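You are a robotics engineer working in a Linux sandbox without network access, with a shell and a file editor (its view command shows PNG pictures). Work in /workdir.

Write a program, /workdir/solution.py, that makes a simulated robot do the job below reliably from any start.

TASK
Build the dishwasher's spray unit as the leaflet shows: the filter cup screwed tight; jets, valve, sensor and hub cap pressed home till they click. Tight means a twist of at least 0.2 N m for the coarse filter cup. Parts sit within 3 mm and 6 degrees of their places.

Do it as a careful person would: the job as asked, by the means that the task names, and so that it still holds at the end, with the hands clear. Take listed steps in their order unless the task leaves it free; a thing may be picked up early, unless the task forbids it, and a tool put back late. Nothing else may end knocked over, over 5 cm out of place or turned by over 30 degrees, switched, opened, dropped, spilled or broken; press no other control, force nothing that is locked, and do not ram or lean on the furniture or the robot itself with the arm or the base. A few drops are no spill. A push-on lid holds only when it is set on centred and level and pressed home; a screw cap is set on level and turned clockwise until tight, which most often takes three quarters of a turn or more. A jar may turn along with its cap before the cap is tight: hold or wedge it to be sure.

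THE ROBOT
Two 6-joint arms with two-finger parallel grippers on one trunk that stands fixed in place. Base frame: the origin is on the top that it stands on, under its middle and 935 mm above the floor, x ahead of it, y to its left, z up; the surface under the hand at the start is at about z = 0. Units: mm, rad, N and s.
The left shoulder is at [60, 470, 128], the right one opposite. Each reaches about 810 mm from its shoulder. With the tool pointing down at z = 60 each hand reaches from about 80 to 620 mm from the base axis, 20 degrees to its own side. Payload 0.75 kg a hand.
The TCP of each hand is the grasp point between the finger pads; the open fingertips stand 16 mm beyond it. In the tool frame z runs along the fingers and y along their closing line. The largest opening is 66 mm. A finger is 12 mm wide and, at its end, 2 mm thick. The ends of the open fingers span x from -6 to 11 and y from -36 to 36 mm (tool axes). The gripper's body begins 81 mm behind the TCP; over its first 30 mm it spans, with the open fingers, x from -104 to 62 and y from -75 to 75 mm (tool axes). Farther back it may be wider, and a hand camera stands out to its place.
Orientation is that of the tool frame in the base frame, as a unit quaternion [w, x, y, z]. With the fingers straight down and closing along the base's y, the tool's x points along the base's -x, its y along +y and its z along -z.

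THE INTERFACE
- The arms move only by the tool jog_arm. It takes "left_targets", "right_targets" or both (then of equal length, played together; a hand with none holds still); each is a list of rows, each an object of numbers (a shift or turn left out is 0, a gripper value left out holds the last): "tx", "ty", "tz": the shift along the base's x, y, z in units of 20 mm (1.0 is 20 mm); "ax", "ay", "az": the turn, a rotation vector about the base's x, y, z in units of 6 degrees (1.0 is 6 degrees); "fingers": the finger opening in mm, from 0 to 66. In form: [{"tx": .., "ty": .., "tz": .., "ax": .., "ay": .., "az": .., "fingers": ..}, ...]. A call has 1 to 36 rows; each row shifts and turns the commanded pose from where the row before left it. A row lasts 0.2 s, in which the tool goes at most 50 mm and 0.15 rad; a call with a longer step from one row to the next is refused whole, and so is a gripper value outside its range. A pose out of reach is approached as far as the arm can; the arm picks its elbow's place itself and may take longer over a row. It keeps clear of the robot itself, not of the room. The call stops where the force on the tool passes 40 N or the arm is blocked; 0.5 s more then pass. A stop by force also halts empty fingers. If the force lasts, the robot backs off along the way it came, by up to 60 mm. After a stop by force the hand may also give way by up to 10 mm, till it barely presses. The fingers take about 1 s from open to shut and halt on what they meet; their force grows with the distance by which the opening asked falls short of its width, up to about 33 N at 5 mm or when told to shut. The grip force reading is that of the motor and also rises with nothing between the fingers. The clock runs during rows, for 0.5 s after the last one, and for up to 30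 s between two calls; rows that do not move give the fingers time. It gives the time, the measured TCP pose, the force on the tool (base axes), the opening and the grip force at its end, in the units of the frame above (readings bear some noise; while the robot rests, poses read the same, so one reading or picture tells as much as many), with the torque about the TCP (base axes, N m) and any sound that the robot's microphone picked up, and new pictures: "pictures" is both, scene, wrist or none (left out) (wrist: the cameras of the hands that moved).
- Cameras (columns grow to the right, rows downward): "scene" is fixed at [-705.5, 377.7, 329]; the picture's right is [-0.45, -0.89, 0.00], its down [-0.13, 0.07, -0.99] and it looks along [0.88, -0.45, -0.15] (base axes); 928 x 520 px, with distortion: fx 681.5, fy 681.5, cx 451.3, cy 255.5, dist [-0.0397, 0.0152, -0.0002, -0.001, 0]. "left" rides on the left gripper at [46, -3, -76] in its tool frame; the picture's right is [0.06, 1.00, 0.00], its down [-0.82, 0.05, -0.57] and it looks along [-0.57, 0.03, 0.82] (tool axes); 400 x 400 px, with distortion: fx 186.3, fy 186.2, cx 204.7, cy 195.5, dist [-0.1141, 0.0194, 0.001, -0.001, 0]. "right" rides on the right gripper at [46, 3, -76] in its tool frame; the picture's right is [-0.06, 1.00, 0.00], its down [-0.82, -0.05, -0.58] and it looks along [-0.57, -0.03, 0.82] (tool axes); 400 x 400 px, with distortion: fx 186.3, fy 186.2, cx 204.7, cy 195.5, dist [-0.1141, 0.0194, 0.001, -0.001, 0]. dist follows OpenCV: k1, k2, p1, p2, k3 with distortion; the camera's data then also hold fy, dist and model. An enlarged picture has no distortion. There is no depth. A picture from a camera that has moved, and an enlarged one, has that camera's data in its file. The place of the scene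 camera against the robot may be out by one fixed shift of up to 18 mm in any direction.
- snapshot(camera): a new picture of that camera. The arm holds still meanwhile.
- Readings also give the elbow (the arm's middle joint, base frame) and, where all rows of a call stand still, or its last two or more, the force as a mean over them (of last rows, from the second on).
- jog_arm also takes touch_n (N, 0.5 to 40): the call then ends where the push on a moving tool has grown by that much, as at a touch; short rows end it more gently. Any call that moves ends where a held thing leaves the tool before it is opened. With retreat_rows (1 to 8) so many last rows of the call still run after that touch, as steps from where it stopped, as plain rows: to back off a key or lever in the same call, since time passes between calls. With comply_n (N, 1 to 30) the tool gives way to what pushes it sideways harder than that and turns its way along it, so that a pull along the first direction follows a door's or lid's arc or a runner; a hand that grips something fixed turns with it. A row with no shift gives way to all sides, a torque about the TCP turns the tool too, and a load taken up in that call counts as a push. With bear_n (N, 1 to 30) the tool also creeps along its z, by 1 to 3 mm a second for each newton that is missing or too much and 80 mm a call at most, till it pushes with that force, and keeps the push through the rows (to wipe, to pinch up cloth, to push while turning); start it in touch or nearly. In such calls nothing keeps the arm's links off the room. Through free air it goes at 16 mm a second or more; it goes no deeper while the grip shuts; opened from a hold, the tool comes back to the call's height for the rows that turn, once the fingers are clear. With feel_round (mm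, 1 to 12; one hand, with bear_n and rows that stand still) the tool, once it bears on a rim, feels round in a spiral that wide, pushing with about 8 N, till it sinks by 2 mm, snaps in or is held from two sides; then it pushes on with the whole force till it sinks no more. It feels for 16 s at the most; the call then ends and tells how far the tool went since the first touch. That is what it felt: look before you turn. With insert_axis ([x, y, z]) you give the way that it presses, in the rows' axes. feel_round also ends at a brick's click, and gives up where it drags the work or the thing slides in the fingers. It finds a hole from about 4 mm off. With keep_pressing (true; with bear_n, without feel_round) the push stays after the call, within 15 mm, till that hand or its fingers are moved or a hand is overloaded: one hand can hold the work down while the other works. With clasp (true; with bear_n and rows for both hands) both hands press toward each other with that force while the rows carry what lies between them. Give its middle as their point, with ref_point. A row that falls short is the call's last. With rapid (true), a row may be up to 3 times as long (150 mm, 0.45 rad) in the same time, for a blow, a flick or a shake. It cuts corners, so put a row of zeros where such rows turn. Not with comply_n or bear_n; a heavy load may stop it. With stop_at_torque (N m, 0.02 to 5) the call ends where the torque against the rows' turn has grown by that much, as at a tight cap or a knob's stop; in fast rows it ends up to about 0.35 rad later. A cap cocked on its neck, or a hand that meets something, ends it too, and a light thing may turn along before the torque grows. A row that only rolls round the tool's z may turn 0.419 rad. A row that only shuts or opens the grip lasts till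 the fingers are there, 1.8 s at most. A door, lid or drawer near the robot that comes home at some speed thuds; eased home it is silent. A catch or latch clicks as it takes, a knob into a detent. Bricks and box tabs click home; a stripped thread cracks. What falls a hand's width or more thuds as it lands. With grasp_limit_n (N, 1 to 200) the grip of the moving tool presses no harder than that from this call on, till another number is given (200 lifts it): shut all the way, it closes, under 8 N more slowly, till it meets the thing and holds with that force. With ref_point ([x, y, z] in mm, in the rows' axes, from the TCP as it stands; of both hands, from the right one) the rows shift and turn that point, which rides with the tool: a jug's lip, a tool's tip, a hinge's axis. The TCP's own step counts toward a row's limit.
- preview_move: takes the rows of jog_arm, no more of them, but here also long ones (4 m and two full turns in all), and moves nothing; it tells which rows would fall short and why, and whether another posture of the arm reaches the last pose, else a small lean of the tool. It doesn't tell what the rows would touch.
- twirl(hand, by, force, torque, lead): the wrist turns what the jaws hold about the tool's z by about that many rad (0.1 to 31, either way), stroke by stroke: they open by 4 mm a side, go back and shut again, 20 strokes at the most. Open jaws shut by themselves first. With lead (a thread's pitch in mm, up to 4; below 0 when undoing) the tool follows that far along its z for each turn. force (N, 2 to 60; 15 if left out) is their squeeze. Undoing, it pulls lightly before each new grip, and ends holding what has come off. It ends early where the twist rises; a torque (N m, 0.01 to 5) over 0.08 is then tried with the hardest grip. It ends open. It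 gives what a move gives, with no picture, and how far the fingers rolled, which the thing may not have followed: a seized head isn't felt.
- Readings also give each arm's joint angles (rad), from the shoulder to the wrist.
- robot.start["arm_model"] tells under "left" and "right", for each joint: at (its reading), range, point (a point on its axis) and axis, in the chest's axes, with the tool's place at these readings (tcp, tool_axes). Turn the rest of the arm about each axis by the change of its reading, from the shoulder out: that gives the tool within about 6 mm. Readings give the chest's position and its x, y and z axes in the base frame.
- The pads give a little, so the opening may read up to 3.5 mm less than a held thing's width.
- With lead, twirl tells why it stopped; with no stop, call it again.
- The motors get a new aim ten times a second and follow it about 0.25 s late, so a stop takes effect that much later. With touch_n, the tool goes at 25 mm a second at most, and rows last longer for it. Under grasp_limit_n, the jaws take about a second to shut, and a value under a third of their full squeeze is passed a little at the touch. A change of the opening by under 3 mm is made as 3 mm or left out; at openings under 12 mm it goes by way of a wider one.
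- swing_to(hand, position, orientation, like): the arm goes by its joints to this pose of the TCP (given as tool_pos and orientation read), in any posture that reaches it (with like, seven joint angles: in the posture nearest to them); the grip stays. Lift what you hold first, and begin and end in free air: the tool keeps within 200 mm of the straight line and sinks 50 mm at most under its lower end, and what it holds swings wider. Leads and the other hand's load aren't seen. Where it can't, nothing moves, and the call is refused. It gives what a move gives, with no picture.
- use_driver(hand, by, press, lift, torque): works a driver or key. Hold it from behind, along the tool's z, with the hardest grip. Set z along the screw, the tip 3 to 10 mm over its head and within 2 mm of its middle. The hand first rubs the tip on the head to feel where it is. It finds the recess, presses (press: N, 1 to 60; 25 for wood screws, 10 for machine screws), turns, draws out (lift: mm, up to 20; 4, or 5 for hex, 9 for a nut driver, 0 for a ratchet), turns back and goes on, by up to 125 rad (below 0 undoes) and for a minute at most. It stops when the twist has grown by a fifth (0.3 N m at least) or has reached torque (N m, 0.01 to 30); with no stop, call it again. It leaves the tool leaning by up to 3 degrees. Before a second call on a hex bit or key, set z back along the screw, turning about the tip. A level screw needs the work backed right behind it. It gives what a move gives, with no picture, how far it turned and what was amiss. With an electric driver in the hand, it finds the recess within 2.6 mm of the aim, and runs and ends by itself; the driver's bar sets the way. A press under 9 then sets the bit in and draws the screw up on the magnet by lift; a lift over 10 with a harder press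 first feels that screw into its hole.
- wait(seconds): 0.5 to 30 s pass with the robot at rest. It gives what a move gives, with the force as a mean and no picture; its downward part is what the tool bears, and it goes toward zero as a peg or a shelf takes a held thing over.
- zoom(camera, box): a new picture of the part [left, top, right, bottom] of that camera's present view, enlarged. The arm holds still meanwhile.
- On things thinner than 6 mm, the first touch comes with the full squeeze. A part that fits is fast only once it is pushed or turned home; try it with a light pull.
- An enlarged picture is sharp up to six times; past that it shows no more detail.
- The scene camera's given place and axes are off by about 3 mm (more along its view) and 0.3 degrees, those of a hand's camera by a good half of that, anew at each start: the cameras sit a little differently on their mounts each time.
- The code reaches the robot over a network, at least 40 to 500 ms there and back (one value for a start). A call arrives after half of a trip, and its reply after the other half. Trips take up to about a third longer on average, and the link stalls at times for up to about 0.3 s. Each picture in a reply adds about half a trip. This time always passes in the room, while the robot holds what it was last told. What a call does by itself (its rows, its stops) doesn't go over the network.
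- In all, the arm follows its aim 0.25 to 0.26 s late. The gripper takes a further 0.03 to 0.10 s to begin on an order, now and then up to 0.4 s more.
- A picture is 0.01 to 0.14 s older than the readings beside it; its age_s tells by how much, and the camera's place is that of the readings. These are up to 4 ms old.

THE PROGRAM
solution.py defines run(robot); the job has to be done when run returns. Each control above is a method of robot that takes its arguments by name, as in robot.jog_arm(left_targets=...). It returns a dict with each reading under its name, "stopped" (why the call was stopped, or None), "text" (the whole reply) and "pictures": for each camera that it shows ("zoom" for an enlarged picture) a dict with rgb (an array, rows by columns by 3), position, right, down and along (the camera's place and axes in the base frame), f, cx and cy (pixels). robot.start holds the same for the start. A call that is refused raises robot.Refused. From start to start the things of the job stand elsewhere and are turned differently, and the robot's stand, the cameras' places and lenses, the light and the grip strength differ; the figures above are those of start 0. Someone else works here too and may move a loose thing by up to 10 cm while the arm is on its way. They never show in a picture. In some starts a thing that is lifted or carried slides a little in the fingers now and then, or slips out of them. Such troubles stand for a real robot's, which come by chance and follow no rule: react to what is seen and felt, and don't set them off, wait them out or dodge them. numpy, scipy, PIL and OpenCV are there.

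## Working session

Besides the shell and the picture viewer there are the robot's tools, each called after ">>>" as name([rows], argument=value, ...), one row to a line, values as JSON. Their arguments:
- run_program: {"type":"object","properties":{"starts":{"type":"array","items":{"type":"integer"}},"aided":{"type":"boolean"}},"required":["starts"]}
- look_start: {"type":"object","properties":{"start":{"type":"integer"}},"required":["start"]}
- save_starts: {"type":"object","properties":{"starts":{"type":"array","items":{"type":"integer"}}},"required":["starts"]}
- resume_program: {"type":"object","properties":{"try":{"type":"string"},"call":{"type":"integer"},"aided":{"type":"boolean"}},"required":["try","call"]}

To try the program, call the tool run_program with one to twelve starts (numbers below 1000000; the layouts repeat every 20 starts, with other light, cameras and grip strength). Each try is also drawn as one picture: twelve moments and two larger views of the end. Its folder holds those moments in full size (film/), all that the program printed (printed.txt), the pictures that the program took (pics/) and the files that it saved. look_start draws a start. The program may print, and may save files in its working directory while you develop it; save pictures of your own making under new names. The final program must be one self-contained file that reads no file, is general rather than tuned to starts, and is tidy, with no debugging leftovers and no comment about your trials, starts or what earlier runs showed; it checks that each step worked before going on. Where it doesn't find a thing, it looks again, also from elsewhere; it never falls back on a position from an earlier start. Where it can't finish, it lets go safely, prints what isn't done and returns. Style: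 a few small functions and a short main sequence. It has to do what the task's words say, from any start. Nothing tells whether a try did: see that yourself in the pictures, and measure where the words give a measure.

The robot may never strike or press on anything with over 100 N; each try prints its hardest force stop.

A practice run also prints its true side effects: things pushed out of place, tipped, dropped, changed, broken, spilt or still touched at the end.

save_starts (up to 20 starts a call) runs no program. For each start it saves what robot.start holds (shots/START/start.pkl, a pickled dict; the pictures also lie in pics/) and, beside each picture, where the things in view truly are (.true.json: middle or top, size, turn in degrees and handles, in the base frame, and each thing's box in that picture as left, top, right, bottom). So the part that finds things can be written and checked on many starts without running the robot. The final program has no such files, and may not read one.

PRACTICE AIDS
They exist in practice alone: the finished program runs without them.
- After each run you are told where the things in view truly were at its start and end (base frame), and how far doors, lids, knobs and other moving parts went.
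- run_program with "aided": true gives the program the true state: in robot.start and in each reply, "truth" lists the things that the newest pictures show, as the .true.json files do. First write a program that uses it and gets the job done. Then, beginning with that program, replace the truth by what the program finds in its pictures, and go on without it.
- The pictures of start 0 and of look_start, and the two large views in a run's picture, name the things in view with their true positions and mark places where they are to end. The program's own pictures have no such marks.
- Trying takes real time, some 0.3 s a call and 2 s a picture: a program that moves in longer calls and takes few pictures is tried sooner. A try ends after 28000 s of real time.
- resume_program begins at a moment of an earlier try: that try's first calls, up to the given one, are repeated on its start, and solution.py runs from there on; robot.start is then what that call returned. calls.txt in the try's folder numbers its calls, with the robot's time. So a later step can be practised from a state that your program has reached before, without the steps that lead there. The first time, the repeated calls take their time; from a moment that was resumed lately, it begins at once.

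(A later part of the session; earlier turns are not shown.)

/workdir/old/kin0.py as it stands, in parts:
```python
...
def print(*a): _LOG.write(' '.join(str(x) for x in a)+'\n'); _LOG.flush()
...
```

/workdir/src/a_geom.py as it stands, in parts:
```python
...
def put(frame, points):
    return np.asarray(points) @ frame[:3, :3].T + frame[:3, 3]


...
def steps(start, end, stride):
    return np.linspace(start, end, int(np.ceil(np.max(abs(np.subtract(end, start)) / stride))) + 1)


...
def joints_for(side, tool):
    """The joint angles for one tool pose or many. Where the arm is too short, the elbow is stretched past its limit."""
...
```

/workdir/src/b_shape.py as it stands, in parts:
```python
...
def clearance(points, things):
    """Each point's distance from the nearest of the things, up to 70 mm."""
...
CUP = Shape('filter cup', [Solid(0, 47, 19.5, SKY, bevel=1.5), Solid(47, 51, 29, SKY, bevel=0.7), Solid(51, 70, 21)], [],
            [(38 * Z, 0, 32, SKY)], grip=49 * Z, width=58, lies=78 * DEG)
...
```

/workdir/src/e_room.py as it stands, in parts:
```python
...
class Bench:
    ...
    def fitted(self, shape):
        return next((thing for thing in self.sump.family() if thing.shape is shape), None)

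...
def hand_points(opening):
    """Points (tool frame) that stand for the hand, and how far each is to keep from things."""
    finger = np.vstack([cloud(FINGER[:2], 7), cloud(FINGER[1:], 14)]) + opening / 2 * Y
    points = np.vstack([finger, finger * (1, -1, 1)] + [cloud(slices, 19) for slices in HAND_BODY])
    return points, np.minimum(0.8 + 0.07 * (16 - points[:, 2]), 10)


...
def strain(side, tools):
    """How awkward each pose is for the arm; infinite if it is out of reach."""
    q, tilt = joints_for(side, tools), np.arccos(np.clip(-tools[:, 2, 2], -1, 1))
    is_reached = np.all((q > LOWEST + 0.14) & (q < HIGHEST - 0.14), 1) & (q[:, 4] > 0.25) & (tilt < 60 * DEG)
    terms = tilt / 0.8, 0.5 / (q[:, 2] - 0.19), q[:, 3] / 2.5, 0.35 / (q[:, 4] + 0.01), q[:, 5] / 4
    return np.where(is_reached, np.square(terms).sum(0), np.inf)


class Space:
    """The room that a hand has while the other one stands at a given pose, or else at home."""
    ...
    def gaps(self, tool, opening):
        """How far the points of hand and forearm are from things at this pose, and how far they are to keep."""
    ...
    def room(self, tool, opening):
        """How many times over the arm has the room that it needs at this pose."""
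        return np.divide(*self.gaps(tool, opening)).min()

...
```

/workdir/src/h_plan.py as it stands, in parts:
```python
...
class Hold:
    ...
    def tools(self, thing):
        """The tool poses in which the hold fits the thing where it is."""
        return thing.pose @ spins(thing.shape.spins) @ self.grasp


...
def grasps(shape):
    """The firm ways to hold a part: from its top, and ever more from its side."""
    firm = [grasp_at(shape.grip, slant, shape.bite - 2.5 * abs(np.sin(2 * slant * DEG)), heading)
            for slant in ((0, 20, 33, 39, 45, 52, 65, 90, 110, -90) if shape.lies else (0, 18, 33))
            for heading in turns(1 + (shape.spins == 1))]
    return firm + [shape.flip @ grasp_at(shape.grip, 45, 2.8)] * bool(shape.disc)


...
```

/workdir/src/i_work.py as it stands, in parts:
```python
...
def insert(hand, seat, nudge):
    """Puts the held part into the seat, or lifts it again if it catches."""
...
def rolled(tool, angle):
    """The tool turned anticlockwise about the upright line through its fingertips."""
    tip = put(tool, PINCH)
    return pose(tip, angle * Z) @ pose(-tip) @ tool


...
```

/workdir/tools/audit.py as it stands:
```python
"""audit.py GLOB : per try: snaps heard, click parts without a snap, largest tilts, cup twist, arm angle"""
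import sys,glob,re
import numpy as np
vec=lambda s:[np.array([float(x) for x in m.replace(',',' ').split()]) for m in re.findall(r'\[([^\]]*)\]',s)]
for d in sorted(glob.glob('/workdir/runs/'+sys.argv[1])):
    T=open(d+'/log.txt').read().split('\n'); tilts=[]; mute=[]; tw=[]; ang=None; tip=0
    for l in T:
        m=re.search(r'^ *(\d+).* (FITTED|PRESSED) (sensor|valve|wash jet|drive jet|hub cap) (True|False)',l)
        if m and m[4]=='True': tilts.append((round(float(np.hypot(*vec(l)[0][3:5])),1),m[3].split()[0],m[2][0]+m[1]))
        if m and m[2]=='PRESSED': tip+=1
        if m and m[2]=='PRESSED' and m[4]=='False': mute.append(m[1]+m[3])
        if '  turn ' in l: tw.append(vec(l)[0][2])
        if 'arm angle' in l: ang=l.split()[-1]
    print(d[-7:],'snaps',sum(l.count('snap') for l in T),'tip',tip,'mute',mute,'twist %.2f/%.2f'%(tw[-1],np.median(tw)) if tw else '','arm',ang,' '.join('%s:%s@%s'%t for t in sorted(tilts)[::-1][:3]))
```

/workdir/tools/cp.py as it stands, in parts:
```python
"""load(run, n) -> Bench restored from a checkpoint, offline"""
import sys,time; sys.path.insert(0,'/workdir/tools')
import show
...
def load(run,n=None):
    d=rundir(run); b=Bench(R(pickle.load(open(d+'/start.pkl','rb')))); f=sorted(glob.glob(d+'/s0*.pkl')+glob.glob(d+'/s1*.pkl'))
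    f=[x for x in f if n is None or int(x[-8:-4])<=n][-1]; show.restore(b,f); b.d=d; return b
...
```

>>> run_program(starts=[48,49,50,51,52,53,54,55,56,57,58,59])

```text
start 48: the program ran to its end; ended at 3036 s after 1728 calls; force stops 0; side effects: none; picture: runs/030_start48/film.png
truly, at the start (base frame, mm): dishwasher sump middle [248.0, -79.0, 67.0], turned -104.0 degrees; fine filter tube middle [326.0, -269.0, 23.0], turned 126.0 degrees; flat strainer middle [373.0, -462.0, 10.0], turned -73.0 degrees; hub seal middle [402.0, 327.0, 4.0], turned 49.0 degrees; bearing ring middle [233.0, -489.0, 5.0], turned -140.0 degrees; bare spray arm middle [493.0, -230.0, 9.0], turned -91.0 degrees; thrust ring middle [413.0, -248.0, 4.0], turned -33.0 degrees; drain check valve middle [222.0, 78.0, 12.0], turned -98.0 degrees; water sensor middle [283.0, 224.0, 10.0], turned 104.0 degrees; coarse filter cup middle [266.0, -275.0, 26.0], turned -13.0 degrees; wash jet middle [297.0, 299.0, 7.0], turned 137.0 degrees; wash jet middle [362.0, 147.0, 7.0], turned 26.0 degrees; drive jet middle [266.0, 132.0, 7.0], turned 163.0 degrees; wash jet middle [379.0, 9.0, 7.0], turned 151.0 degrees; wash jet middle [391.0, 244.0, 7.0], turned -144.0 degrees; wash jet middle [408.0, -147.0, 7.0], turned -33.0 degrees
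truly, at the end (base frame, mm): dishwasher sump middle [247.0, -81.0, 67.0], turned -104.0 degrees; fine filter tube middle [236.0, -136.0, 35.0], turned 133.0 degrees; flat strainer middle [247.0, -98.0, 55.0], turned -104.0 degrees; hub seal middle [256.0, -58.0, 86.0], turned -76.0 degrees; bearing ring middle [256.0, -58.0, 95.0], turned -40.0 degrees; bare spray arm middle [256.0, -58.0, 109.0], turned -105.0 degrees; thrust ring middle [256.0, -57.0, 122.0], turned -3.0 degrees; drain check valve middle [237.0, 14.0, 57.0], turned -69.0 degrees; water sensor middle [317.0, -7.0, 59.0], turned 76.0 degrees; coarse filter cup middle [236.0, -137.0, 47.0], turned 10.0 degrees; wash jet middle [234.0, -140.0, 123.0], turned -10.0 degrees; wash jet middle [278.0, 24.0, 123.0], turned 159.0 degrees; wash jet middle [243.0, -106.0, 123.0], turned -28.0 degrees; drive jet middle [266.0, 132.0, 7.0], turned 163.0 degrees; wash jet middle [287.0, 58.0, 122.0], turned 133.0 degrees; wash jet middle [225.0, -173.0, 123.0], turned 7.0 degrees
Not done: wash jet, drive jet, drive jet

start 49: the program ran to its end; ended at 2253 s after 1260 calls; force stops 0; side effects: sp jet1 is still touched; picture: runs/030_start49/film.png
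truly, at the start (base frame, mm): dishwasher sump middle [261.0, -129.0, 67.0], turned -170.0 degrees; fine filter tube middle [381.0, -303.0, 23.0], turned 126.0 degrees; flat strainer middle [391.0, -450.0, 10.0], turned -85.0 degrees; hub seal middle [246.0, 265.0, 4.0], turned -94.0 degrees; bearing ring middle [239.0, -456.0, 5.0], turned -92.0 degrees; bare spray arm middle [508.0, -216.0, 9.0], turned -85.0 degrees; thrust ring middle [434.0, -175.0, 4.0], turned -50.0 degrees; drain check valve middle [226.0, 42.0, 12.0], turned -72.0 degrees; water sensor middle [308.0, 33.0, 10.0], turned -63.0 degrees; coarse filter cup middle [258.0, -392.0, 35.0], turned -90.0 degrees; wash jet middle [412.0, -115.0, 7.0], turned -153.0 degrees; wash jet middle [334.0, 157.0, 7.0], turned 23.0 degrees; wash jet middle [290.0, 333.0, 7.0], turned 113.0 degrees; drive jet middle [375.0, 0.0, 7.0], turned -176.0 degrees; wash jet middle [363.0, 48.0, 7.0], turned 51.0 degrees; wash jet middle [232.0, 115.0, 7.0], turned 68.0 degrees
truly, at the end (base frame, mm): dishwasher sump middle [261.0, -130.0, 67.0], turned -169.0 degrees; fine filter tube middle [205.0, -145.0, 35.0], turned 160.0 degrees; flat strainer middle [245.0, -136.0, 55.0], turned -169.0 degrees; hub seal middle [286.0, -129.0, 86.0], turned 74.0 degrees; bearing ring middle [286.0, -129.0, 95.0], turned 7.0 degrees; bare spray arm middle [286.0, -129.0, 109.0], turned -170.0 degrees; thrust ring middle [286.0, -129.0, 122.0], turned 5.0 degrees; drain check valve middle [342.0, -81.0, 57.0], turned -133.0 degrees; water sensor middle [358.0, -161.0, 59.0], turned 90.0 degrees; coarse filter cup middle [206.0, -144.0, 47.0], turned -56.0 degrees; wash jet middle [203.0, -145.0, 157.0], turned 148.0 degrees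; wash jet middle [237.0, -137.0, 122.0], turned 148.0 degrees; wash jet middle [290.0, 333.0, 7.0], turned 113.0 degrees; drive jet middle [201.0, 179.0, 7.0], turned 30.0 degrees; wash jet middle [336.0, -120.0, 123.0], turned 74.0 degrees; wash jet middle [370.0, -114.0, 123.0], turned 104.0 degrees
Not done: wash jet, wash jet, drive jet, drive jet

start 50: the program ran to its end; ended at 740 s after 430 calls; force stops 0; side effects: none; picture: runs/030_start50/film.png
truly, at the start (base frame, mm): dishwasher sump middle [247.0, -134.0, 67.0], turned 3.0 degrees; fine filter tube middle [332.0, -273.0, 23.0], turned -89.0 degrees; flat strainer middle [376.0, -434.0, 10.0], turned -96.0 degrees; hub seal middle [244.0, 228.0, 4.0], turned 147.0 degrees; bearing ring middle [257.0, -452.0, 5.0], turned -99.0 degrees; bare spray arm middle [505.0, -312.0, 9.0], turned -90.0 degrees; thrust ring middle [444.0, -134.0, 4.0], turned 55.0 degrees; drain check valve middle [228.0, 75.0, 12.0], turned -90.0 degrees; water sensor middle [334.0, 103.0, 10.0], turned 48.0 degrees; coarse filter cup middle [241.0, -336.0, 26.0], turned -127.0 degrees; wash jet middle [166.0, 17.0, 7.0], turned 42.0 degrees; wash jet middle [288.0, -23.0, 7.0], turned 10.0 degrees; wash jet middle [46.0, 130.0, 7.0], turned 134.0 degrees; drive jet middle [349.0, 184.0, 7.0], turned -124.0 degrees; wash jet middle [247.0, 33.0, 7.0], turned 80.0 degrees; wash jet middle [321.0, 19.0, 7.0], turned -59.0 degrees
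truly, at the end (base frame, mm): dishwasher sump middle [247.0, -134.0, 67.0], turned 3.0 degrees; fine filter tube middle [304.0, -127.0, 35.0], turned -87.0 degrees; flat strainer middle [264.0, -128.0, 55.0], turned 3.0 degrees; hub seal middle [244.0, 228.0, 4.0], turned 147.0 degrees; bearing ring middle [257.0, -452.0, 5.0], turned -99.0 degrees; bare spray arm middle [505.0, -312.0, 9.0], turned -90.0 degrees; thrust ring middle [444.0, -134.0, 4.0], turned 55.0 degrees; water sensor middle [155.0, -90.0, 59.0], turned 61.0 degrees; coarse filter cup middle [303.0, -127.0, 49.0], turned 138.0 degrees; wash jet middle [166.0, 17.0, 7.0], turned 42.0 degrees; wash jet middle [288.0, -23.0, 7.0], turned 10.0 degrees; wash jet middle [46.0, 130.0, 7.0], turned 134.0 degrees; drive jet middle [349.0, 184.0, 7.0], turned -124.0 degrees; wash jet middle [247.0, 33.0, 7.0], turned 80.0 degrees; wash jet middle [321.0, 19.0, 7.0], turned -59.0 degrees; wash jet middle [431.0, -68.0, 7.0], turned -169.0 degrees
Not done: filter cup, hub seal, bearing ring, spray arm, thrust ring, hub cap, wash jet, wash jet, wash jet, wash jet, wash jet, wash jet, drive jet, drive jet

start 51: the program ran to its end; ended at 3276 s after 1775 calls; force stops 0; side effects: none; picture: runs/030_start51/film.png
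truly, at the start (base frame, mm): dishwasher sump middle [286.0, -87.0, 67.0], turned -89.0 degrees; fine filter tube middle [243.0, -330.0, 23.0], turned -77.0 degrees; flat strainer middle [409.0, -468.0, 10.0], turned -93.0 degrees; hub seal middle [369.0, 95.0, 4.0], turned -164.0 degrees; bearing ring middle [284.0, -246.0, 5.0], turned -176.0 degrees; bare spray arm middle [537.0, -245.0, 9.0], turned -91.0 degrees; thrust ring middle [431.0, -199.0, 4.0], turned -105.0 degrees; drain check valve middle [221.0, 74.0, 12.0], turned -70.0 degrees; water sensor middle [352.0, 220.0, 10.0], turned 59.0 degrees; coarse filter cup middle [213.0, -428.0, 26.0], turned -157.0 degrees; wash jet middle [104.0, -76.0, 7.0], turned -172.0 degrees; wash jet middle [262.0, 153.0, 7.0], turned 74.0 degrees; wash jet middle [110.0, 86.0, 7.0], turned -134.0 degrees; drive jet middle [268.0, 58.0, 7.0], turned 71.0 degrees; wash jet middle [398.0, 197.0, 7.0], turned -132.0 degrees; wash jet middle [267.0, 349.0, 7.0], turned -53.0 degrees
truly, at the end (base frame, mm): dishwasher sump middle [285.0, -87.0, 67.0], turned -89.0 degrees; fine filter tube middle [290.0, -144.0, 35.0], turned -76.0 degrees; flat strainer middle [289.0, -105.0, 55.0], turned -90.0 degrees; hub seal middle [288.0, -63.0, 86.0], turned 107.0 degrees; bearing ring middle [289.0, -62.0, 95.0], turned -174.0 degrees; bare spray arm middle [289.0, -63.0, 109.0], turned -90.0 degrees; thrust ring middle [288.0, -63.0, 122.0], turned -81.0 degrees; drain check valve middle [252.0, 1.0, 57.0], turned -49.0 degrees; water sensor middle [334.0, 2.0, 59.0], turned 166.0 degrees; coarse filter cup middle [289.0, -144.0, 47.0], turned 9.0 degrees; wash jet middle [289.0, -183.0, 123.0], turned -60.0 degrees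; wash jet middle [288.0, 57.0, 123.0], turned 95.0 degrees; wash jet middle [288.0, 22.0, 123.0], turned -170.0 degrees; drive jet middle [289.0, -218.0, 123.0], turned -7.0 degrees; wash jet middle [289.0, -113.0, 123.0], turned -148.0 degrees; wash jet middle [289.0, -13.0, 123.0], turned 163.0 degrees
The spray unit is built.

start 52: the program ran to its end; ended at 1341 s after 637 calls; force stops 0; side effects: none; picture: runs/030_start52/film.png
truly, at the start (base frame, mm): dishwasher sump middle [257.0, -123.0, 67.0], turned -100.0 degrees; fine filter tube middle [256.0, -412.0, 23.0], turned 79.0 degrees; flat strainer middle [399.0, -453.0, 10.0], turned -90.0 degrees; hub seal middle [291.0, 64.0, 4.0], turned -6.0 degrees; bearing ring middle [238.0, -319.0, 5.0], turned 82.0 degrees; bare spray arm middle [509.0, -251.0, 9.0], turned -91.0 degrees; thrust ring middle [327.0, -284.0, 4.0], turned 16.0 degrees; drain check valve middle [227.0, 58.0, 12.0], turned -88.0 degrees; water sensor middle [387.0, 321.0, 10.0], turned 169.0 degrees; coarse filter cup middle [392.0, -316.0, 26.0], turned -158.0 degrees; wash jet middle [362.0, 67.0, 7.0], turned 24.0 degrees; wash jet middle [400.0, 259.0, 7.0], turned -55.0 degrees; wash jet middle [168.0, 189.0, 7.0], turned 149.0 degrees; drive jet middle [410.0, -155.0, 7.0], turned 65.0 degrees; wash jet middle [242.0, 222.0, 7.0], turned 22.0 degrees; wash jet middle [249.0, 334.0, 7.0], turned 140.0 degrees
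truly, at the end (base frame, mm): dishwasher sump middle [212.0, -62.0, 67.0], turned -99.0 degrees; flat strainer middle [214.0, -79.0, 55.0], turned -98.0 degrees; hub seal middle [291.0, 64.0, 4.0], turned -6.0 degrees; bearing ring middle [238.0, -319.0, 5.0], turned 82.0 degrees; bare spray arm middle [509.0, -251.0, 9.0], turned -91.0 degrees; thrust ring middle [327.0, -284.0, 4.0], turned 16.0 degrees; drain check valve middle [193.0, 31.0, 58.0], turned -137.0 degrees; water sensor middle [274.0, 19.0, 59.0], turned 29.0 degrees; coarse filter cup middle [207.0, -119.0, 49.0], turned 53.0 degrees; wash jet middle [400.0, 259.0, 7.0], turned -55.0 degrees; wash jet middle [168.0, 189.0, 7.0], turned 149.0 degrees; wash jet middle [242.0, 222.0, 7.0], turned 22.0 degrees; wash jet middle [249.0, 334.0, 7.0], turned 140.0 degrees; wash jet middle [255.0, 133.0, 7.0], turned -134.0 degrees; hub cap middle [288.0, -481.0, 8.0], turned -95.0 degrees; dish rack middle [600.0, 200.0, 62.0], turned 90.0 degrees
Not done: filter cup, hub seal, bearing ring, spray arm, thrust ring, hub cap, wash jet, wash jet, wash jet, wash jet, wash jet, wash jet, drive jet, drive jet

start 53: the program ran to its end; ended at 2716 s after 1515 calls; force stops 1, the hardest at 40 N; side effects: none; picture: runs/030_start53/film.png
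truly, at the start (base frame, mm): dishwasher sump middle [298.0, -117.0, 67.0], turned -97.0 degrees; fine filter tube middle [233.0, -289.0, 23.0], turned 150.0 degrees; flat strainer middle [407.0, -442.0, 10.0], turned -82.0 degrees; hub seal middle [325.0, 39.0, 4.0], turned 45.0 degrees; bearing ring middle [233.0, -480.0, 5.0], turned -90.0 degrees; bare spray arm middle [517.0, -229.0, 9.0], turned -91.0 degrees; thrust ring middle [344.0, -277.0, 4.0], turned -100.0 degrees; drain check valve middle [224.0, 72.0, 12.0], turned -87.0 degrees; water sensor middle [276.0, 208.0, 10.0], turned -156.0 degrees; coarse filter cup middle [292.0, -414.0, 35.0], turned -89.0 degrees; wash jet middle [369.0, 160.0, 7.0], turned -110.0 degrees; wash jet middle [318.0, 230.0, 7.0], turned -116.0 degrees; wash jet middle [136.0, 198.0, 7.0], turned -122.0 degrees; drive jet middle [304.0, 132.0, 7.0], turned 108.0 degrees; wash jet middle [278.0, 56.0, 7.0], turned 91.0 degrees; wash jet middle [330.0, 92.0, 7.0], turned 58.0 degrees
truly, at the end (base frame, mm): dishwasher sump middle [298.0, -117.0, 67.0], turned -97.0 degrees; fine filter tube middle [294.0, -174.0, 35.0], turned 166.0 degrees; flat strainer middle [299.0, -134.0, 55.0], turned -97.0 degrees; hub seal middle [304.0, -94.0, 86.0], turned 37.0 degrees; bearing ring middle [304.0, -94.0, 95.0], turned 37.0 degrees; bare spray arm middle [304.0, -93.0, 109.0], turned -91.0 degrees; thrust ring middle [304.0, -93.0, 122.0], turned -80.0 degrees; drain check valve middle [277.0, -25.0, 57.0], turned -94.0 degrees; water sensor middle [358.0, -35.0, 59.0], turned 143.0 degrees; coarse filter cup middle [294.0, -174.0, 47.0], turned -62.0 degrees; wash jet middle [302.0, -213.0, 122.0], turned 26.0 degrees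; wash jet middle [306.0, -8.0, 123.0], turned 178.0 degrees; wash jet middle [306.0, 27.0, 123.0], turned 80.0 degrees; drive jet middle [288.0, 180.0, 7.0], turned 30.0 degrees; wash jet middle [303.0, -178.0, 123.0], turned -16.0 degrees; wash jet middle [305.0, -43.0, 123.0], turned 121.0 degrees
  return _methods._mean(a, axis=axis, dtype=dtype,
  ret = ret.dtype.type(ret / rcount)
Not done: hub cap, drive jet, drive jet

start 54: the program ran to its end; ended at 2956 s after 1690 calls; force stops 0; side effects: none; picture: runs/030_start54/film.png
truly, at the start (base frame, mm): dishwasher sump middle [235.0, -101.0, 67.0], turned 93.0 degrees; fine filter tube middle [269.0, -285.0, 23.0], turned 13.0 degrees; flat strainer middle [389.0, -432.0, 10.0], turned -87.0 degrees; hub seal middle [397.0, 242.0, 4.0], turned 39.0 degrees; bearing ring middle [233.0, -480.0, 5.0], turned -90.0 degrees; bare spray arm middle [498.0, -208.0, 9.0], turned -87.0 degrees; thrust ring middle [285.0, -476.0, 4.0], turned 158.0 degrees; drain check valve middle [229.0, 108.0, 12.0], turned -63.0 degrees; water sensor middle [386.0, -248.0, 10.0], turned 165.0 degrees; coarse filter cup middle [255.0, -369.0, 35.0], turned -112.0 degrees; wash jet middle [320.0, 51.0, 7.0], turned -141.0 degrees; wash jet middle [353.0, 89.0, 7.0], turned 176.0 degrees; wash jet middle [173.0, 40.0, 7.0], turned 136.0 degrees; drive jet middle [328.0, 233.0, 7.0], turned -51.0 degrees; wash jet middle [364.0, 149.0, 7.0], turned -89.0 degrees; wash jet middle [376.0, -30.0, 7.0], turned -32.0 degrees
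truly, at the end (base frame, mm): dishwasher sump middle [150.0, -71.0, 67.0], turned 92.0 degrees; fine filter tube middle [144.0, -13.0, 35.0], turned 21.0 degrees; flat strainer middle [146.0, -54.0, 55.0], turned 92.0 degrees; hub seal middle [147.0, -97.0, 86.0], turned -95.0 degrees; bearing ring middle [147.0, -97.0, 95.0], turned -23.0 degrees; bare spray arm middle [147.0, -96.0, 109.0], turned -87.0 degrees; thrust ring middle [147.0, -96.0, 122.0], turned -133.0 degrees; water sensor middle [104.0, -162.0, 59.0], turned 160.0 degrees; coarse filter cup middle [144.0, -14.0, 47.0], turned 79.0 degrees; wash jet middle [142.0, 24.0, 122.0], turned 13.0 degrees; wash jet middle [145.0, -46.0, 122.0], turned 48.0 degrees; wash jet middle [173.0, 40.0, 7.0], turned 136.0 degrees; drive jet middle [328.0, 233.0, 7.0], turned -51.0 degrees; wash jet middle [149.0, -146.0, 123.0], turned 0.0 degrees; wash jet middle [151.0, -181.0, 123.0], turned 37.0 degrees; wash jet middle [153.0, -216.0, 123.0], turned 37.0 degrees
Not done: wash jet, drive jet, drive jet

start 55: the program ran to its end; ended at 5619 s after 2743 calls; force stops 0; side effects: none; picture: runs/030_start55/film.png
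truly, at the start (base frame, mm): dishwasher sump middle [223.0, -119.0, 67.0], turned -167.0 degrees; fine filter tube middle [269.0, -275.0, 23.0], turned 31.0 degrees; flat strainer middle [372.0, -435.0, 10.0], turned -99.0 degrees; hub seal middle [303.0, 71.0, 4.0], turned 9.0 degrees; bearing ring middle [259.0, -480.0, 5.0], turned -82.0 degrees; bare spray arm middle [495.0, -228.0, 9.0], turned -90.0 degrees; thrust ring middle [412.0, -250.0, 4.0], turned 33.0 degrees; drain check valve middle [222.0, 81.0, 12.0], turned -99.0 degrees; water sensor middle [369.0, 170.0, 10.0], turned -118.0 degrees; coarse filter cup middle [237.0, -380.0, 26.0], turned 158.0 degrees; wash jet middle [335.0, 27.0, 7.0], turned 38.0 degrees; wash jet middle [325.0, 191.0, 7.0], turned -2.0 degrees; wash jet middle [48.0, 220.0, 7.0], turned -109.0 degrees; drive jet middle [392.0, -75.0, 7.0], turned 81.0 degrees; wash jet middle [388.0, -14.0, 7.0], turned -147.0 degrees; wash jet middle [368.0, 104.0, 7.0], turned 170.0 degrees
truly, at the end (base frame, mm): dishwasher sump middle [222.0, -120.0, 67.0], turned -167.0 degrees; fine filter tube middle [168.0, -136.0, 35.0], turned 45.0 degrees; flat strainer middle [207.0, -127.0, 55.0], turned -167.0 degrees; hub seal middle [247.0, -119.0, 86.0], turned -157.0 degrees; bearing ring middle [247.0, -118.0, 95.0], turned -15.0 degrees; bare spray arm middle [247.0, -118.0, 109.0], turned -166.0 degrees; thrust ring middle [247.0, -118.0, 122.0], turned 72.0 degrees; drain check valve middle [301.0, -69.0, 57.0], turned 48.0 degrees; water sensor middle [320.0, -148.0, 59.0], turned -40.0 degrees; coarse filter cup middle [167.0, -137.0, 47.0], turned -130.0 degrees; wash jet middle [296.0, -106.0, 123.0], turned 80.0 degrees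; wash jet middle [364.0, -89.0, 123.0], turned 87.0 degrees; wash jet middle [199.0, -130.0, 123.0], turned 134.0 degrees; drive jet middle [398.0, -81.0, 123.0], turned 107.0 degrees; wash jet middle [131.0, -147.0, 123.0], turned 109.0 degrees; wash jet middle [330.0, -98.0, 123.0], turned 116.0 degrees
The spray unit is built.

start 56: the program ran to its end; ended at 1218 s after 750 calls; force stops 0; side effects: none; picture: runs/030_start56/film.png
truly, at the start (base frame, mm): dishwasher sump middle [250.0, -99.0, 67.0], turned -101.0 degrees; fine filter tube middle [398.0, -200.0, 23.0], turned -72.0 degrees; flat strainer middle [376.0, -472.0, 10.0], turned -87.0 degrees; hub seal middle [382.0, 191.0, 4.0], turned -66.0 degrees; bearing ring middle [270.0, -293.0, 5.0], turned 105.0 degrees; bare spray arm middle [503.0, -278.0, 9.0], turned -89.0 degrees; thrust ring middle [427.0, -75.0, 4.0], turned -98.0 degrees; drain check valve middle [220.0, 96.0, 12.0], turned -97.0 degrees; water sensor middle [348.0, 67.0, 10.0], turned 12.0 degrees; coarse filter cup middle [239.0, -370.0, 26.0], turned 88.0 degrees; wash jet middle [300.0, 94.0, 7.0], turned -175.0 degrees; wash jet middle [343.0, 373.0, 7.0], turned 121.0 degrees; wash jet middle [226.0, 205.0, 7.0], turned 89.0 degrees; drive jet middle [305.0, 220.0, 7.0], turned -86.0 degrees; wash jet middle [356.0, 317.0, 7.0], turned 60.0 degrees; wash jet middle [317.0, 170.0, 7.0], turned -53.0 degrees
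truly, at the end (base frame, mm): dishwasher sump middle [250.0, -100.0, 67.0], turned -102.0 degrees; fine filter tube middle [242.0, -156.0, 35.0], turned -62.0 degrees; flat strainer middle [250.0, -117.0, 55.0], turned -101.0 degrees; hub seal middle [382.0, 191.0, 4.0], turned -66.0 degrees; bearing ring middle [270.0, -293.0, 5.0], turned 105.0 degrees; bare spray arm middle [503.0, -278.0, 9.0], turned -89.0 degrees; thrust ring middle [427.0, -75.0, 4.0], turned -98.0 degrees; drain check valve middle [236.0, -6.0, 57.0], turned -136.0 degrees; water sensor middle [317.0, -22.0, 59.0], turned 44.0 degrees; coarse filter cup middle [242.0, -156.0, 49.0], turned 70.0 degrees; wash jet middle [300.0, 94.0, 7.0], turned -175.0 degrees; wash jet middle [343.0, 373.0, 7.0], turned 121.0 degrees; wash jet middle [226.0, 205.0, 7.0], turned 89.0 degrees; drive jet middle [305.0, 220.0, 7.0], turned -86.0 degrees; wash jet middle [356.0, 317.0, 7.0], turned 60.0 degrees; wash jet middle [317.0, 170.0, 7.0], turned -53.0 degrees
Not done: filter cup, hub seal, bearing ring, spray arm, thrust ring, hub cap, wash jet, wash jet, wash jet, wash jet, wash jet, wash jet, drive jet, drive jet

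start 57: the program ran to its end; ended at 4109 s after 2053 calls; force stops 0; side effects: none; picture: runs/030_start57/film.png
truly, at the start (base frame, mm): dishwasher sump middle [269.0, -121.0, 67.0], turned -75.0 degrees; fine filter tube middle [299.0, -302.0, 23.0], turned -68.0 degrees; flat strainer middle [397.0, -462.0, 10.0], turned 178.0 degrees; hub seal middle [392.0, 43.0, 4.0], turned -176.0 degrees; bearing ring middle [249.0, -469.0, 5.0], turned -88.0 degrees; bare spray arm middle [495.0, -204.0, 9.0], turned -85.0 degrees; thrust ring middle [335.0, 44.0, 4.0], turned 4.0 degrees; drain check valve middle [229.0, 119.0, 12.0], turned -74.0 degrees; water sensor middle [282.0, 61.0, 10.0], turned -134.0 degrees; coarse filter cup middle [243.0, -394.0, 35.0], turned -67.0 degrees; wash jet middle [266.0, 127.0, 7.0], turned 0.0 degrees; wash jet middle [260.0, 330.0, 7.0], turned 119.0 degrees; wash jet middle [166.0, 46.0, 7.0], turned 101.0 degrees; drive jet middle [373.0, 94.0, 7.0], turned 151.0 degrees; wash jet middle [245.0, 173.0, 7.0], turned 60.0 degrees; wash jet middle [396.0, 144.0, 7.0], turned 60.0 degrees
truly, at the end (base frame, mm): dishwasher sump middle [267.0, -123.0, 67.0], turned -76.0 degrees; fine filter tube middle [284.0, -177.0, 35.0], turned -53.0 degrees; flat strainer middle [274.0, -137.0, 55.0], turned -77.0 degrees; hub seal middle [264.0, -98.0, 86.0], turned -7.0 degrees; bearing ring middle [265.0, -97.0, 95.0], turned -28.0 degrees; bare spray arm middle [265.0, -97.0, 109.0], turned -77.0 degrees; thrust ring middle [265.0, -97.0, 122.0], turned 40.0 degrees; drain check valve middle [215.0, -44.0, 57.0], turned -107.0 degrees; water sensor middle [295.0, -25.0, 59.0], turned -164.0 degrees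; coarse filter cup middle [284.0, -177.0, 47.0], turned -45.0 degrees; wash jet middle [237.0, 19.0, 123.0], turned 94.0 degrees; wash jet middle [284.0, -180.0, 123.0], turned -99.0 degrees; wash jet middle [245.0, -15.0, 123.0], turned -162.0 degrees; drive jet middle [229.0, 53.0, 123.0], turned 50.0 degrees; wash jet middle [253.0, -49.0, 123.0], turned 78.0 degrees; wash jet middle [276.0, -146.0, 123.0], turned -3.0 degrees
The spray unit is built.

start 58: the program ran to its end; ended at 2929 s after 1494 calls; force stops 0; side effects: none; picture: runs/030_start58/film.png
truly, at the start (base frame, mm): dishwasher sump middle [254.0, -106.0, 67.0], turned 94.0 degrees; fine filter tube middle [429.0, -207.0, 23.0], turned -168.0 degrees; flat strainer middle [394.0, -451.0, 10.0], turned -81.0 degrees; hub seal middle [248.0, 184.0, 4.0], turned 30.0 degrees; bearing ring middle [449.0, -327.0, 5.0], turned 101.0 degrees; bare spray arm middle [527.0, -232.0, 9.0], turned -85.0 degrees; thrust ring middle [288.0, -269.0, 4.0], turned -133.0 degrees; drain check valve middle [225.0, 118.0, 12.0], turned -84.0 degrees; water sensor middle [368.0, 170.0, 10.0], turned 63.0 degrees; coarse filter cup middle [237.0, -423.0, 35.0], turned -88.0 degrees; wash jet middle [405.0, -15.0, 7.0], turned -178.0 degrees; wash jet middle [391.0, 56.0, 7.0], turned -37.0 degrees; drive jet middle [306.0, 158.0, 7.0], turned -1.0 degrees; wash jet middle [379.0, 251.0, 7.0], turned -56.0 degrees; wash jet middle [318.0, 47.0, 7.0], turned 104.0 degrees; wash jet middle [306.0, 298.0, 7.0], turned 96.0 degrees
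truly, at the end (base frame, mm): dishwasher sump middle [253.0, -106.0, 67.0], turned 95.0 degrees; fine filter tube middle [245.0, -49.0, 35.0], turned -140.0 degrees; flat strainer middle [247.0, -89.0, 55.0], turned 95.0 degrees; bare spray arm middle [252.0, -131.0, 109.0], turned -85.0 degrees; thrust ring middle [251.0, -131.0, 122.0], turned -129.0 degrees; drain check valve middle [293.0, -192.0, 57.0], turned 58.0 degrees; water sensor middle [211.0, -199.0, 59.0], turned 65.0 degrees; coarse filter cup middle [245.0, -50.0, 47.0], turned -37.0 degrees; wash jet middle [244.0, -47.0, 123.0], turned -169.0 degrees; wash jet middle [262.0, -251.0, 123.0], turned -23.0 degrees; wash jet middle [247.0, -82.0, 123.0], turned 173.0 degrees; drive jet middle [238.0, 23.0, 123.0], turned -176.0 degrees; wash jet middle [241.0, -12.0, 123.0], turned -72.0 degrees; wash jet middle [259.0, -216.0, 123.0], turned -5.0 degrees; wash jet middle [256.0, -181.0, 123.0], turned -5.0 degrees; drive jet middle [265.0, -286.0, 123.0], turned 36.0 degrees
truly, parts that move: island pot cabinet upper drawer slides from 0 (shut) to 450 (open) mm: 0 at the start, 0 to 0 on the way, 0 at the end; island plate cabinet top drawer slides from 0 (shut) to 450 (open) mm: 0 at the start, 0 to 0 on the way, 0 at the end
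The spray unit is built.

start 59: the program ran to its end; ended at 2689 s after 1481 calls; force stops 0; side effects: none; picture: runs/030_start59/film.png
truly, at the start (base frame, mm): dishwasher sump middle [300.0, -115.0, 67.0], turned -90.0 degrees; fine filter tube middle [257.0, -278.0, 23.0], turned 152.0 degrees; flat strainer middle [393.0, -428.0, 10.0], turned -85.0 degrees; hub seal middle [396.0, 284.0, 4.0], turned 57.0 degrees; bearing ring middle [293.0, -452.0, 5.0], turned -84.0 degrees; bare spray arm middle [511.0, -212.0, 9.0], turned -94.0 degrees; thrust ring middle [419.0, -176.0, 4.0], turned -102.0 degrees; drain check valve middle [225.0, 67.0, 12.0], turned -112.0 degrees; water sensor middle [253.0, 234.0, 10.0], turned 115.0 degrees; coarse filter cup middle [231.0, -344.0, 26.0], turned 117.0 degrees; wash jet middle [164.0, -106.0, 7.0], turned -163.0 degrees; wash jet middle [342.0, 187.0, 7.0], turned 113.0 degrees; wash jet middle [363.0, 344.0, 7.0], turned -154.0 degrees; drive jet middle [359.0, 34.0, 7.0], turned 2.0 degrees; wash jet middle [335.0, 134.0, 7.0], turned -108.0 degrees; wash jet middle [412.0, 193.0, 7.0], turned -42.0 degrees
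truly, at the end (base frame, mm): dishwasher sump middle [225.0, -112.0, 67.0], turned -89.0 degrees; fine filter tube middle [230.0, -168.0, 35.0], turned 175.0 degrees; flat strainer middle [229.0, -129.0, 55.0], turned -89.0 degrees; bare spray arm middle [228.0, -87.0, 109.0], turned -86.0 degrees; thrust ring middle [228.0, -87.0, 122.0], turned -75.0 degrees; water sensor middle [273.0, -22.0, 59.0], turned -33.0 degrees; coarse filter cup middle [229.0, -169.0, 47.0], turned -93.0 degrees; wash jet middle [234.0, -172.0, 122.0], turned -20.0 degrees; wash jet middle [237.0, -207.0, 122.0], turned 4.0 degrees; drive jet middle [188.0, 177.0, 7.0], turned -151.0 degrees; hub cap middle [228.0, -87.0, 135.0], turned -137.0 degrees; dish rack middle [600.0, 200.0, 62.0], turned 90.0 degrees; spray unit leaflet middle [679.0, -311.0, 133.0], turned -85.0 degrees
truly, parts that move: island pot cabinet upper drawer slides from 0 (shut) to 450 (open) mm: 0 at the start, 0 to 0 on the way, 0 at the end; island plate cabinet top drawer slides from 0 (shut) to 450 (open) mm: 0 at the start, 0 to 0 on the way, 0 at the end
Not done: wash jet, drive jet, drive jet
```

```bash
cd /workdir; ./trb 030 60; python3 tools/audit.py '030*'
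```

```text
# 030_start48 1728 3035.8 END real 3891 cpu 403
173 the valve is not home;185 the valve does not click;577 no way to take the wash jet to its place;584 no way to take the wash jet to its place;624 no way to take the wash jet to its place;810 the hub cap does not get to its place;1229 the wash jet does not get to its place;1322 the wash jet is not home;1340 the wash jet does not click;1554 no way to take the wash jet to its place;1561 no way to take the wash jet to its place;1601 no way to take the wash jet to its place;1641 no way to take the wash jet to its place;1681 no way to take the wash jet to its place;1721 no way to take the wash jet to its place
# 030_start49 1260 2253.0 END real 2916 cpu 251
278 the valve does not get to its place;393 the valve does not get to its place;1260 no clear way for the left hand;1260 no clear way for the left hand;1260 no clear way for the left hand;1260 no clear way for the left hand;1260 no clear way for the left hand;1260 no clear way for the left hand
# 030_start50  430 739.5 END real 952 cpu 121
277 no room to turn the filter cup;280 no room to turn the filter cup;315 no room to turn the filter cup;351 no room to turn the filter cup;387 no room to turn the filter cup;423 no room to turn the filter cup
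# 030_start51 1775 3276.0 END real 4172 cpu 408
274 the valve does not get to its place;382 the valve does not get to its place;1100 the wash jet is not home;1117 the wash jet does not click;1307 no way to take the wash jet to its place;1412 no way to take the wash jet to its place;1419 no way to take the wash jet to its place;1459 no way to take the wash jet to its place
# 030_start52  637 1340.4 END real 1346 cpu 120
70 the sump is not seen well enough;321 the valve does not get to its place;484 no room to turn the filter cup;487 no room to turn the filter cup;522 no room to turn the filter cup;558 no room to turn the filter cup;594 no room to turn the filter cup;630 no room to turn the filter cup
# 030_start53 1515 2716.1 END real 3355 cpu 323
216 the strainer is not where it was;764 the spray arm is not where it was;977 the wash jet is not home;996 the wash jet does not click;1186 the wash jet does not get to its place;1328 * jog_arm heard: pop;1365 the hub cap is not home;1377 stopped in row 5 (right hand): the held thing left the ;1424 the fingers missed the hub cap;1426 no clear way for the right hand;1468 the hub cap is not where it was;1508 no way to take the hub cap to its place
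# 030_start54 1690 2955.5 END real 3310 cpu 370
72 the sump is not seen well enough;137 no clear way for the left hand;202 no clear way for the left hand;268 no clear way for the left hand;530 the valve does not get to its place;1467 the wash jet is not to be found;1507 the wash jet is not to be found;1551 the wash jet is not to be found;1595 the wash jet is not to be found;1639 the wash jet is not to be found;1683 the wash jet is not to be found
# 030_start55 2743 5618.4 END real 6376 cpu 484
80 the sensor is not where it was;336 the valve does not get to its place;433 the valve does not get to its place;575 the valve does not get to its place;622 the valve is not where it was;762 the valve does not get to its place;1282 the hub cap does not get to its place;1363 the hub cap is not home;1374 the hub cap does not click;1511 the hub cap does not get to its place;1643 the hub cap does not get to its place;2020 the wash jet is not home;2040 the wash jet does not click;2671 the spray arm is not where it was
# 030_start56  750 1217.7 END real 1442 cpu 139
290 the valve does not get to its place;398 the valve does not get to its place;597 no room to turn the filter cup;600 no room to turn the filter cup;635 no room to turn the filter cup;671 no room to turn the filter cup;707 no room to turn the filter cup;743 no room to turn the filter cup
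# 030_start57 2053 4109.4 END real 5366 cpu 648
241 the valve does not get to its place;333 the sump is not where it was;1316 the wash jet does not get to its place;1557 the drive jet does not get to its place;1633 the drive jet is not home;1655 the drive jet does not click
# 030_start58 1494 2929.2 END real 4091 cpu 324
79 the sensor is not where it was;274 the valve does not get to its place;1326 the drive jet is not home;1344 the drive jet does not click
# 030_start59 1481 2689.2 END real 3117 cpu 345
72 the sump is not seen well enough;137 the sump is not seen well enough;984 the spray arm is not where it was;1259 the wash jet is not to be found;1298 the wash jet is not to be found;1342 the wash jet is not to be found;1386 the wash jet is not to be found;1430 the wash jet is not to be found;1474 the wash jet is not to be found
start48 snaps 8 tip 5 mute ['173valve', '1322wash jet'] twist 0.86/0.11 arm None 3.4:wash@F1419 2.7:wash@F1060 2.1:wash@P940
start49 snaps 7 tip 3 mute [] twist 0.40/0.10 arm None 2.8:wash@F1163 1.9:wash@P1008 1.8:wash@F1123
start50 snaps 2 tip 0 mute [] twist 0.12/0.11 arm None 0.5:valve@F159 0.2:sensor@F123
start51 snaps 11 tip 7 mute ['1100wash jet'] twist 0.43/0.10 arm -0.20 2.7:wash@P1621 1.9:wash@P1299 1.7:wash@P1226
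start52 snaps 2 tip 1 mute [] twist 0.11/0.13 arm None 3.1:valve@F365 0.2:sensor@P219
start53 snaps 9 tip 5 mute ['977wash jet', '1365hub cap'] twist 0.43/0.10 arm None 3.9:wash@F1331 3.0:wash@F843 2.4:wash@F888
start54 snaps 8 tip 4 mute [] twist 0.67/0.10 arm None 2.5:wash@F1230 2.4:wash@P1462 1.7:wash@F1271
start55 snaps 11 tip 7 mute ['1363hub cap', '2020wash jet'] twist 0.51/0.12 arm -0.36 3.8:valve@F835 2.8:wash@F1857 2.8:wash@F1805
start56 snaps 2 tip 1 mute [] twist 0.10/0.13 arm None 0.7:valve@F470 0.7:sensor@P185
start57 snaps 11 tip 6 mute ['1633drive jet'] twist 0.46/0.12 arm -0.16 13.6:wash@F1101 11.8:wash@P1012 8.8:drive@P1817
start58 snaps 11 tip 5 mute ['1326drive jet'] twist 0.39/0.10 arm 0.20 4.6:wash@P1056 3.0:wash@F1183 3.0:drive@F1463
start59 snaps 8 tip 3 mute [] twist 0.39/0.10 arm None 2.8:sensor@P352 2.6:wash@F1134 2.4:wash@F1057
```

```bash
cd /workdir; ./rg 030_start50 240 280 | cut -c1-120; for r in runs/030* runs/028*; do echo -n "${r: -2}: "; grep -E "turn grip|TIGHT" -B1 $r/log.txt | grep -E "turn grip|  turn " | awk '{if ($4=="grip") printf "z=%s ", $NF; else printf "end %s ", $4}'; echo; done | paste - -
```

```text
241 see filter cup 0.77 41
241 in hand [0 0 0.2 -0.1 0 -0.1]
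242 see sump 0.70 175 [0.3 0.6 0.3 0 0 -0.2]
243 close filter tube 0.00 0 [0 0 0 0 0 0.]
246 above [0.3 -0.2 -0.1 0.1 -0.1 0.1]
247 lower 35.30 [-0.6 -0.5 34.8 -0.1 0.5 0.1] [-0.7, 0.1, -1.8]
248 down [0.1 -0.1 0.6 -0.1 0 0.2] [1.5, 0.1, -0.8]
251 FITTED filter cup False 0.72 80 [0.2 0.1 0 0.1 0.2 -0.4] guide 0.00 0 [0 0 0.]
253 see sump 0.64 184 [0 -0.5 0.2 -0.1 -0.1 0.3]
254 close filter tube 0.06 295 [-0.3 0.1 0.2 0 0 0 ]
255 in seat? filter cup 0.88 80 [0.2 -0.2 -0.8 -0.5 0 0 ]
255 PEEK full filter cup True
255 grip bears 0.85
255 === step cpu 88
257 see sump 0.68 178 [0.2 -0.2 0.4 -0.1 -0.1 -0.1]
258 close sump 0.52 148 [-0.1 -0.1 0.3 0 0.1 0.1]
259 see filter cup 0.89 61 [-0.2 -0.5 -0.1 0 -0.1 0 ]
262 turn grip 56.70 [-0.6 0.6 0.1 0.1 0 -0.1] 76.29
263 turn -0.30 [-0.51, 0.38, 0.15] [2.4, 2.9, 0.3] -0.10 lag 0.0099
264 turn -0.60 [0.08, -0.13, 0.11] [0.1, -0.4, -0.3] -0.09 lag 0.0161
265 turn -0.90 [0.01, -0.14, 0.1] [0.2, -0.4, 0.2] -0.37 lag 0.0169
266 turn -1.20 [0.07, -0.12, 0.11] [-0.3, -1.8, 0.7] -0.55 lag 0.0112
267 turn -1.50 [0.07, -0.18, 0.09] [-0.7, -1.9, 0.2] -0.73 lag 0.0092
268 turn -1.80 [0.01, 0.08, 0.1] [0.2, -2.2, 0.6] -0.91 lag 0.0079
269 turn -2.10 [0.03, 0.1, 0.13] [1.0, -0.1, -0.4] -1.11 lag 0.0104
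270 turn -2.40 [0.16, 0.09, 0.13] [0.7, -1.0, -0.1] -1.21 lag 0.0029
271 turn -2.70 [0.43, -0.04, 0.09] [0.8, -2.2, -0.1] -1.52 lag 0.0066
272 turn -3.00 [0.56, -0.16, 0.13] [-0.3, -1.8, 0.1] -1.82 lag 0.0075
273 turn -3.30 [0.43, -0.28, 0.11] [0.3, -2.9, -0.2] -1.73 lag 0.0047
274 turn -3.60 [-0.17, 0.12, 0.09] [0.1, -0.9, 0.9] -1.85 lag 0.0093
275 turn -3.90 [-0.04, 0.02, 0.12] [0.5, -1.3, -0.2] -2.27 lag 0.0073
277 TROUBLE no room to turn the filter cup
280 grip bears 0.30
280 === step cpu 89
280 TROUBLE no room to turn the filter cup
48: z=75.94 z=73.47 end -2.70 	49: z=76.00 z=73.61 end -2.40 
50: z=76.29 	51: z=76.08 z=73.44 end -2.40 z=119.73 
52: z=75.74 	53: z=75.66 z=73.54 end -2.70 
54: z=75.87 z=75.82 z=73.27 end -2.40 	55: z=75.71 z=73.63 end -2.40 z=120.66 
56: z=75.44 	57: z=76.04 z=73.77 end -2.70 z=120.28 
58: z=75.95 z=73.22 end -2.40 z=120.36 	59: z=76.22 z=74.53 end -3.30 
36: z=76.12 z=73.72 end -2.40 	37: z=76.15 z=73.49 end -2.40 
38: z=75.47 z=72.72 end -2.40 	39: z=76.03 z=73.50 end -2.70 
40: z=76.20 z=73.51 end -2.40 	41: z=75.90 z=73.34 end -2.40 
42: z=75.80 z=73.37 end -2.40 	43: z=75.78 z=74.61 z=72.08 end -0.60 
44: z=75.54 z=73.09 end -2.40 	45: z=76.01 z=73.66 end -2.70 
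46: z=76.20 z=75.45 z=72.65 end -0.90 	47: z=75.73 z=73.38 end -2.70 
```

```bash
cd /workdir; cat > tools/turnroom.py <<'E'
import sys; sys.path.insert(0,'/workdir/tools')
from cp import *
for run,n in [a.split(':') for a in sys.argv[1:]]:
    b=load(run,int(n)); cup=b.fitted(CUP); g=grasps(CUP)[0]; print(run,cup.at)
    for hand in b.hands:
        sp=Space(hand,without=[cup])
        for tool in Hold(hand,g).tools(cup):
            sweep=np.array([rolled(tool,t) for t in steps(0,-3.9,.3)]); c=strain(hand.side,sweep).max()
            if c<np.inf and abs(np.diff(joints_for(hand.side, sweep)[:, 5])).max() < 1:
                r=[sp.room(s,66) for s in sweep]; s=sweep[np.argmin(r)]; G,M=sp.gaps(s,66); i=np.argmin(G/M); P=hand_points(66)[0]
                p=put(s,P[min(i,len(P)-1)]); t=min(sp.things,key=lambda t:clearance(p[None],[t])[0])
                print('  ',hand.name,'%.1f room %.2f gap %.1f'%(c,min(r),G[i]),P[min(i,len(P)-1)],t.shape.name,put(inv(b.sump.pose),p))
E
python3 tools/turnroom.py 030_start50:280 030_start52:487 | head -30
```

```text
030_start50 [ 300.95 -125.95   14.13]
   right 0.7 room 0.94 gap 5.0 [-27.  61. -48.] sump [ 14.38   4.24 122.13]
   right 0.6 room 0.84 gap 4.5 [-27.  61. -48.] sump [ 14.32  -2.02 122.13]
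   right 0.5 room 0.98 gap 1.3 [-5.57 38.57  9.14] strainer [42.63 -2.65 64.99]
   right 0.5 room 0.97 gap 6.0 [-23.  61. -61.] sump [ 15.91   1.98 135.13]
   right 0.6 room 0.81 gap 4.3 [-27.  61. -48.] sump [ 14.28  -0.54 122.13]
030_start52 [ 209.74 -117.89   14.14]
   right 0.7 room 0.88 gap 1.1 [-5.57 38.57  9.14] strainer [42.13 -1.76 65.  ]
   right 0.6 room 0.79 gap 4.2 [-27. -61. -48.] sump [ 13.91  -2.71 122.14]
   right 0.5 room 0.73 gap 3.9 [-27.  61. -48.] sump [ 13.83   0.88 122.14]
   right 0.5 room 0.84 gap 1.1 [ -5.57 -38.57   9.14] strainer [42.07  1.22 65.  ]
   right 0.6 room 0.74 gap 3.9 [-27. -61. -48.] sump [ 13.85  -1.24 122.14]
```

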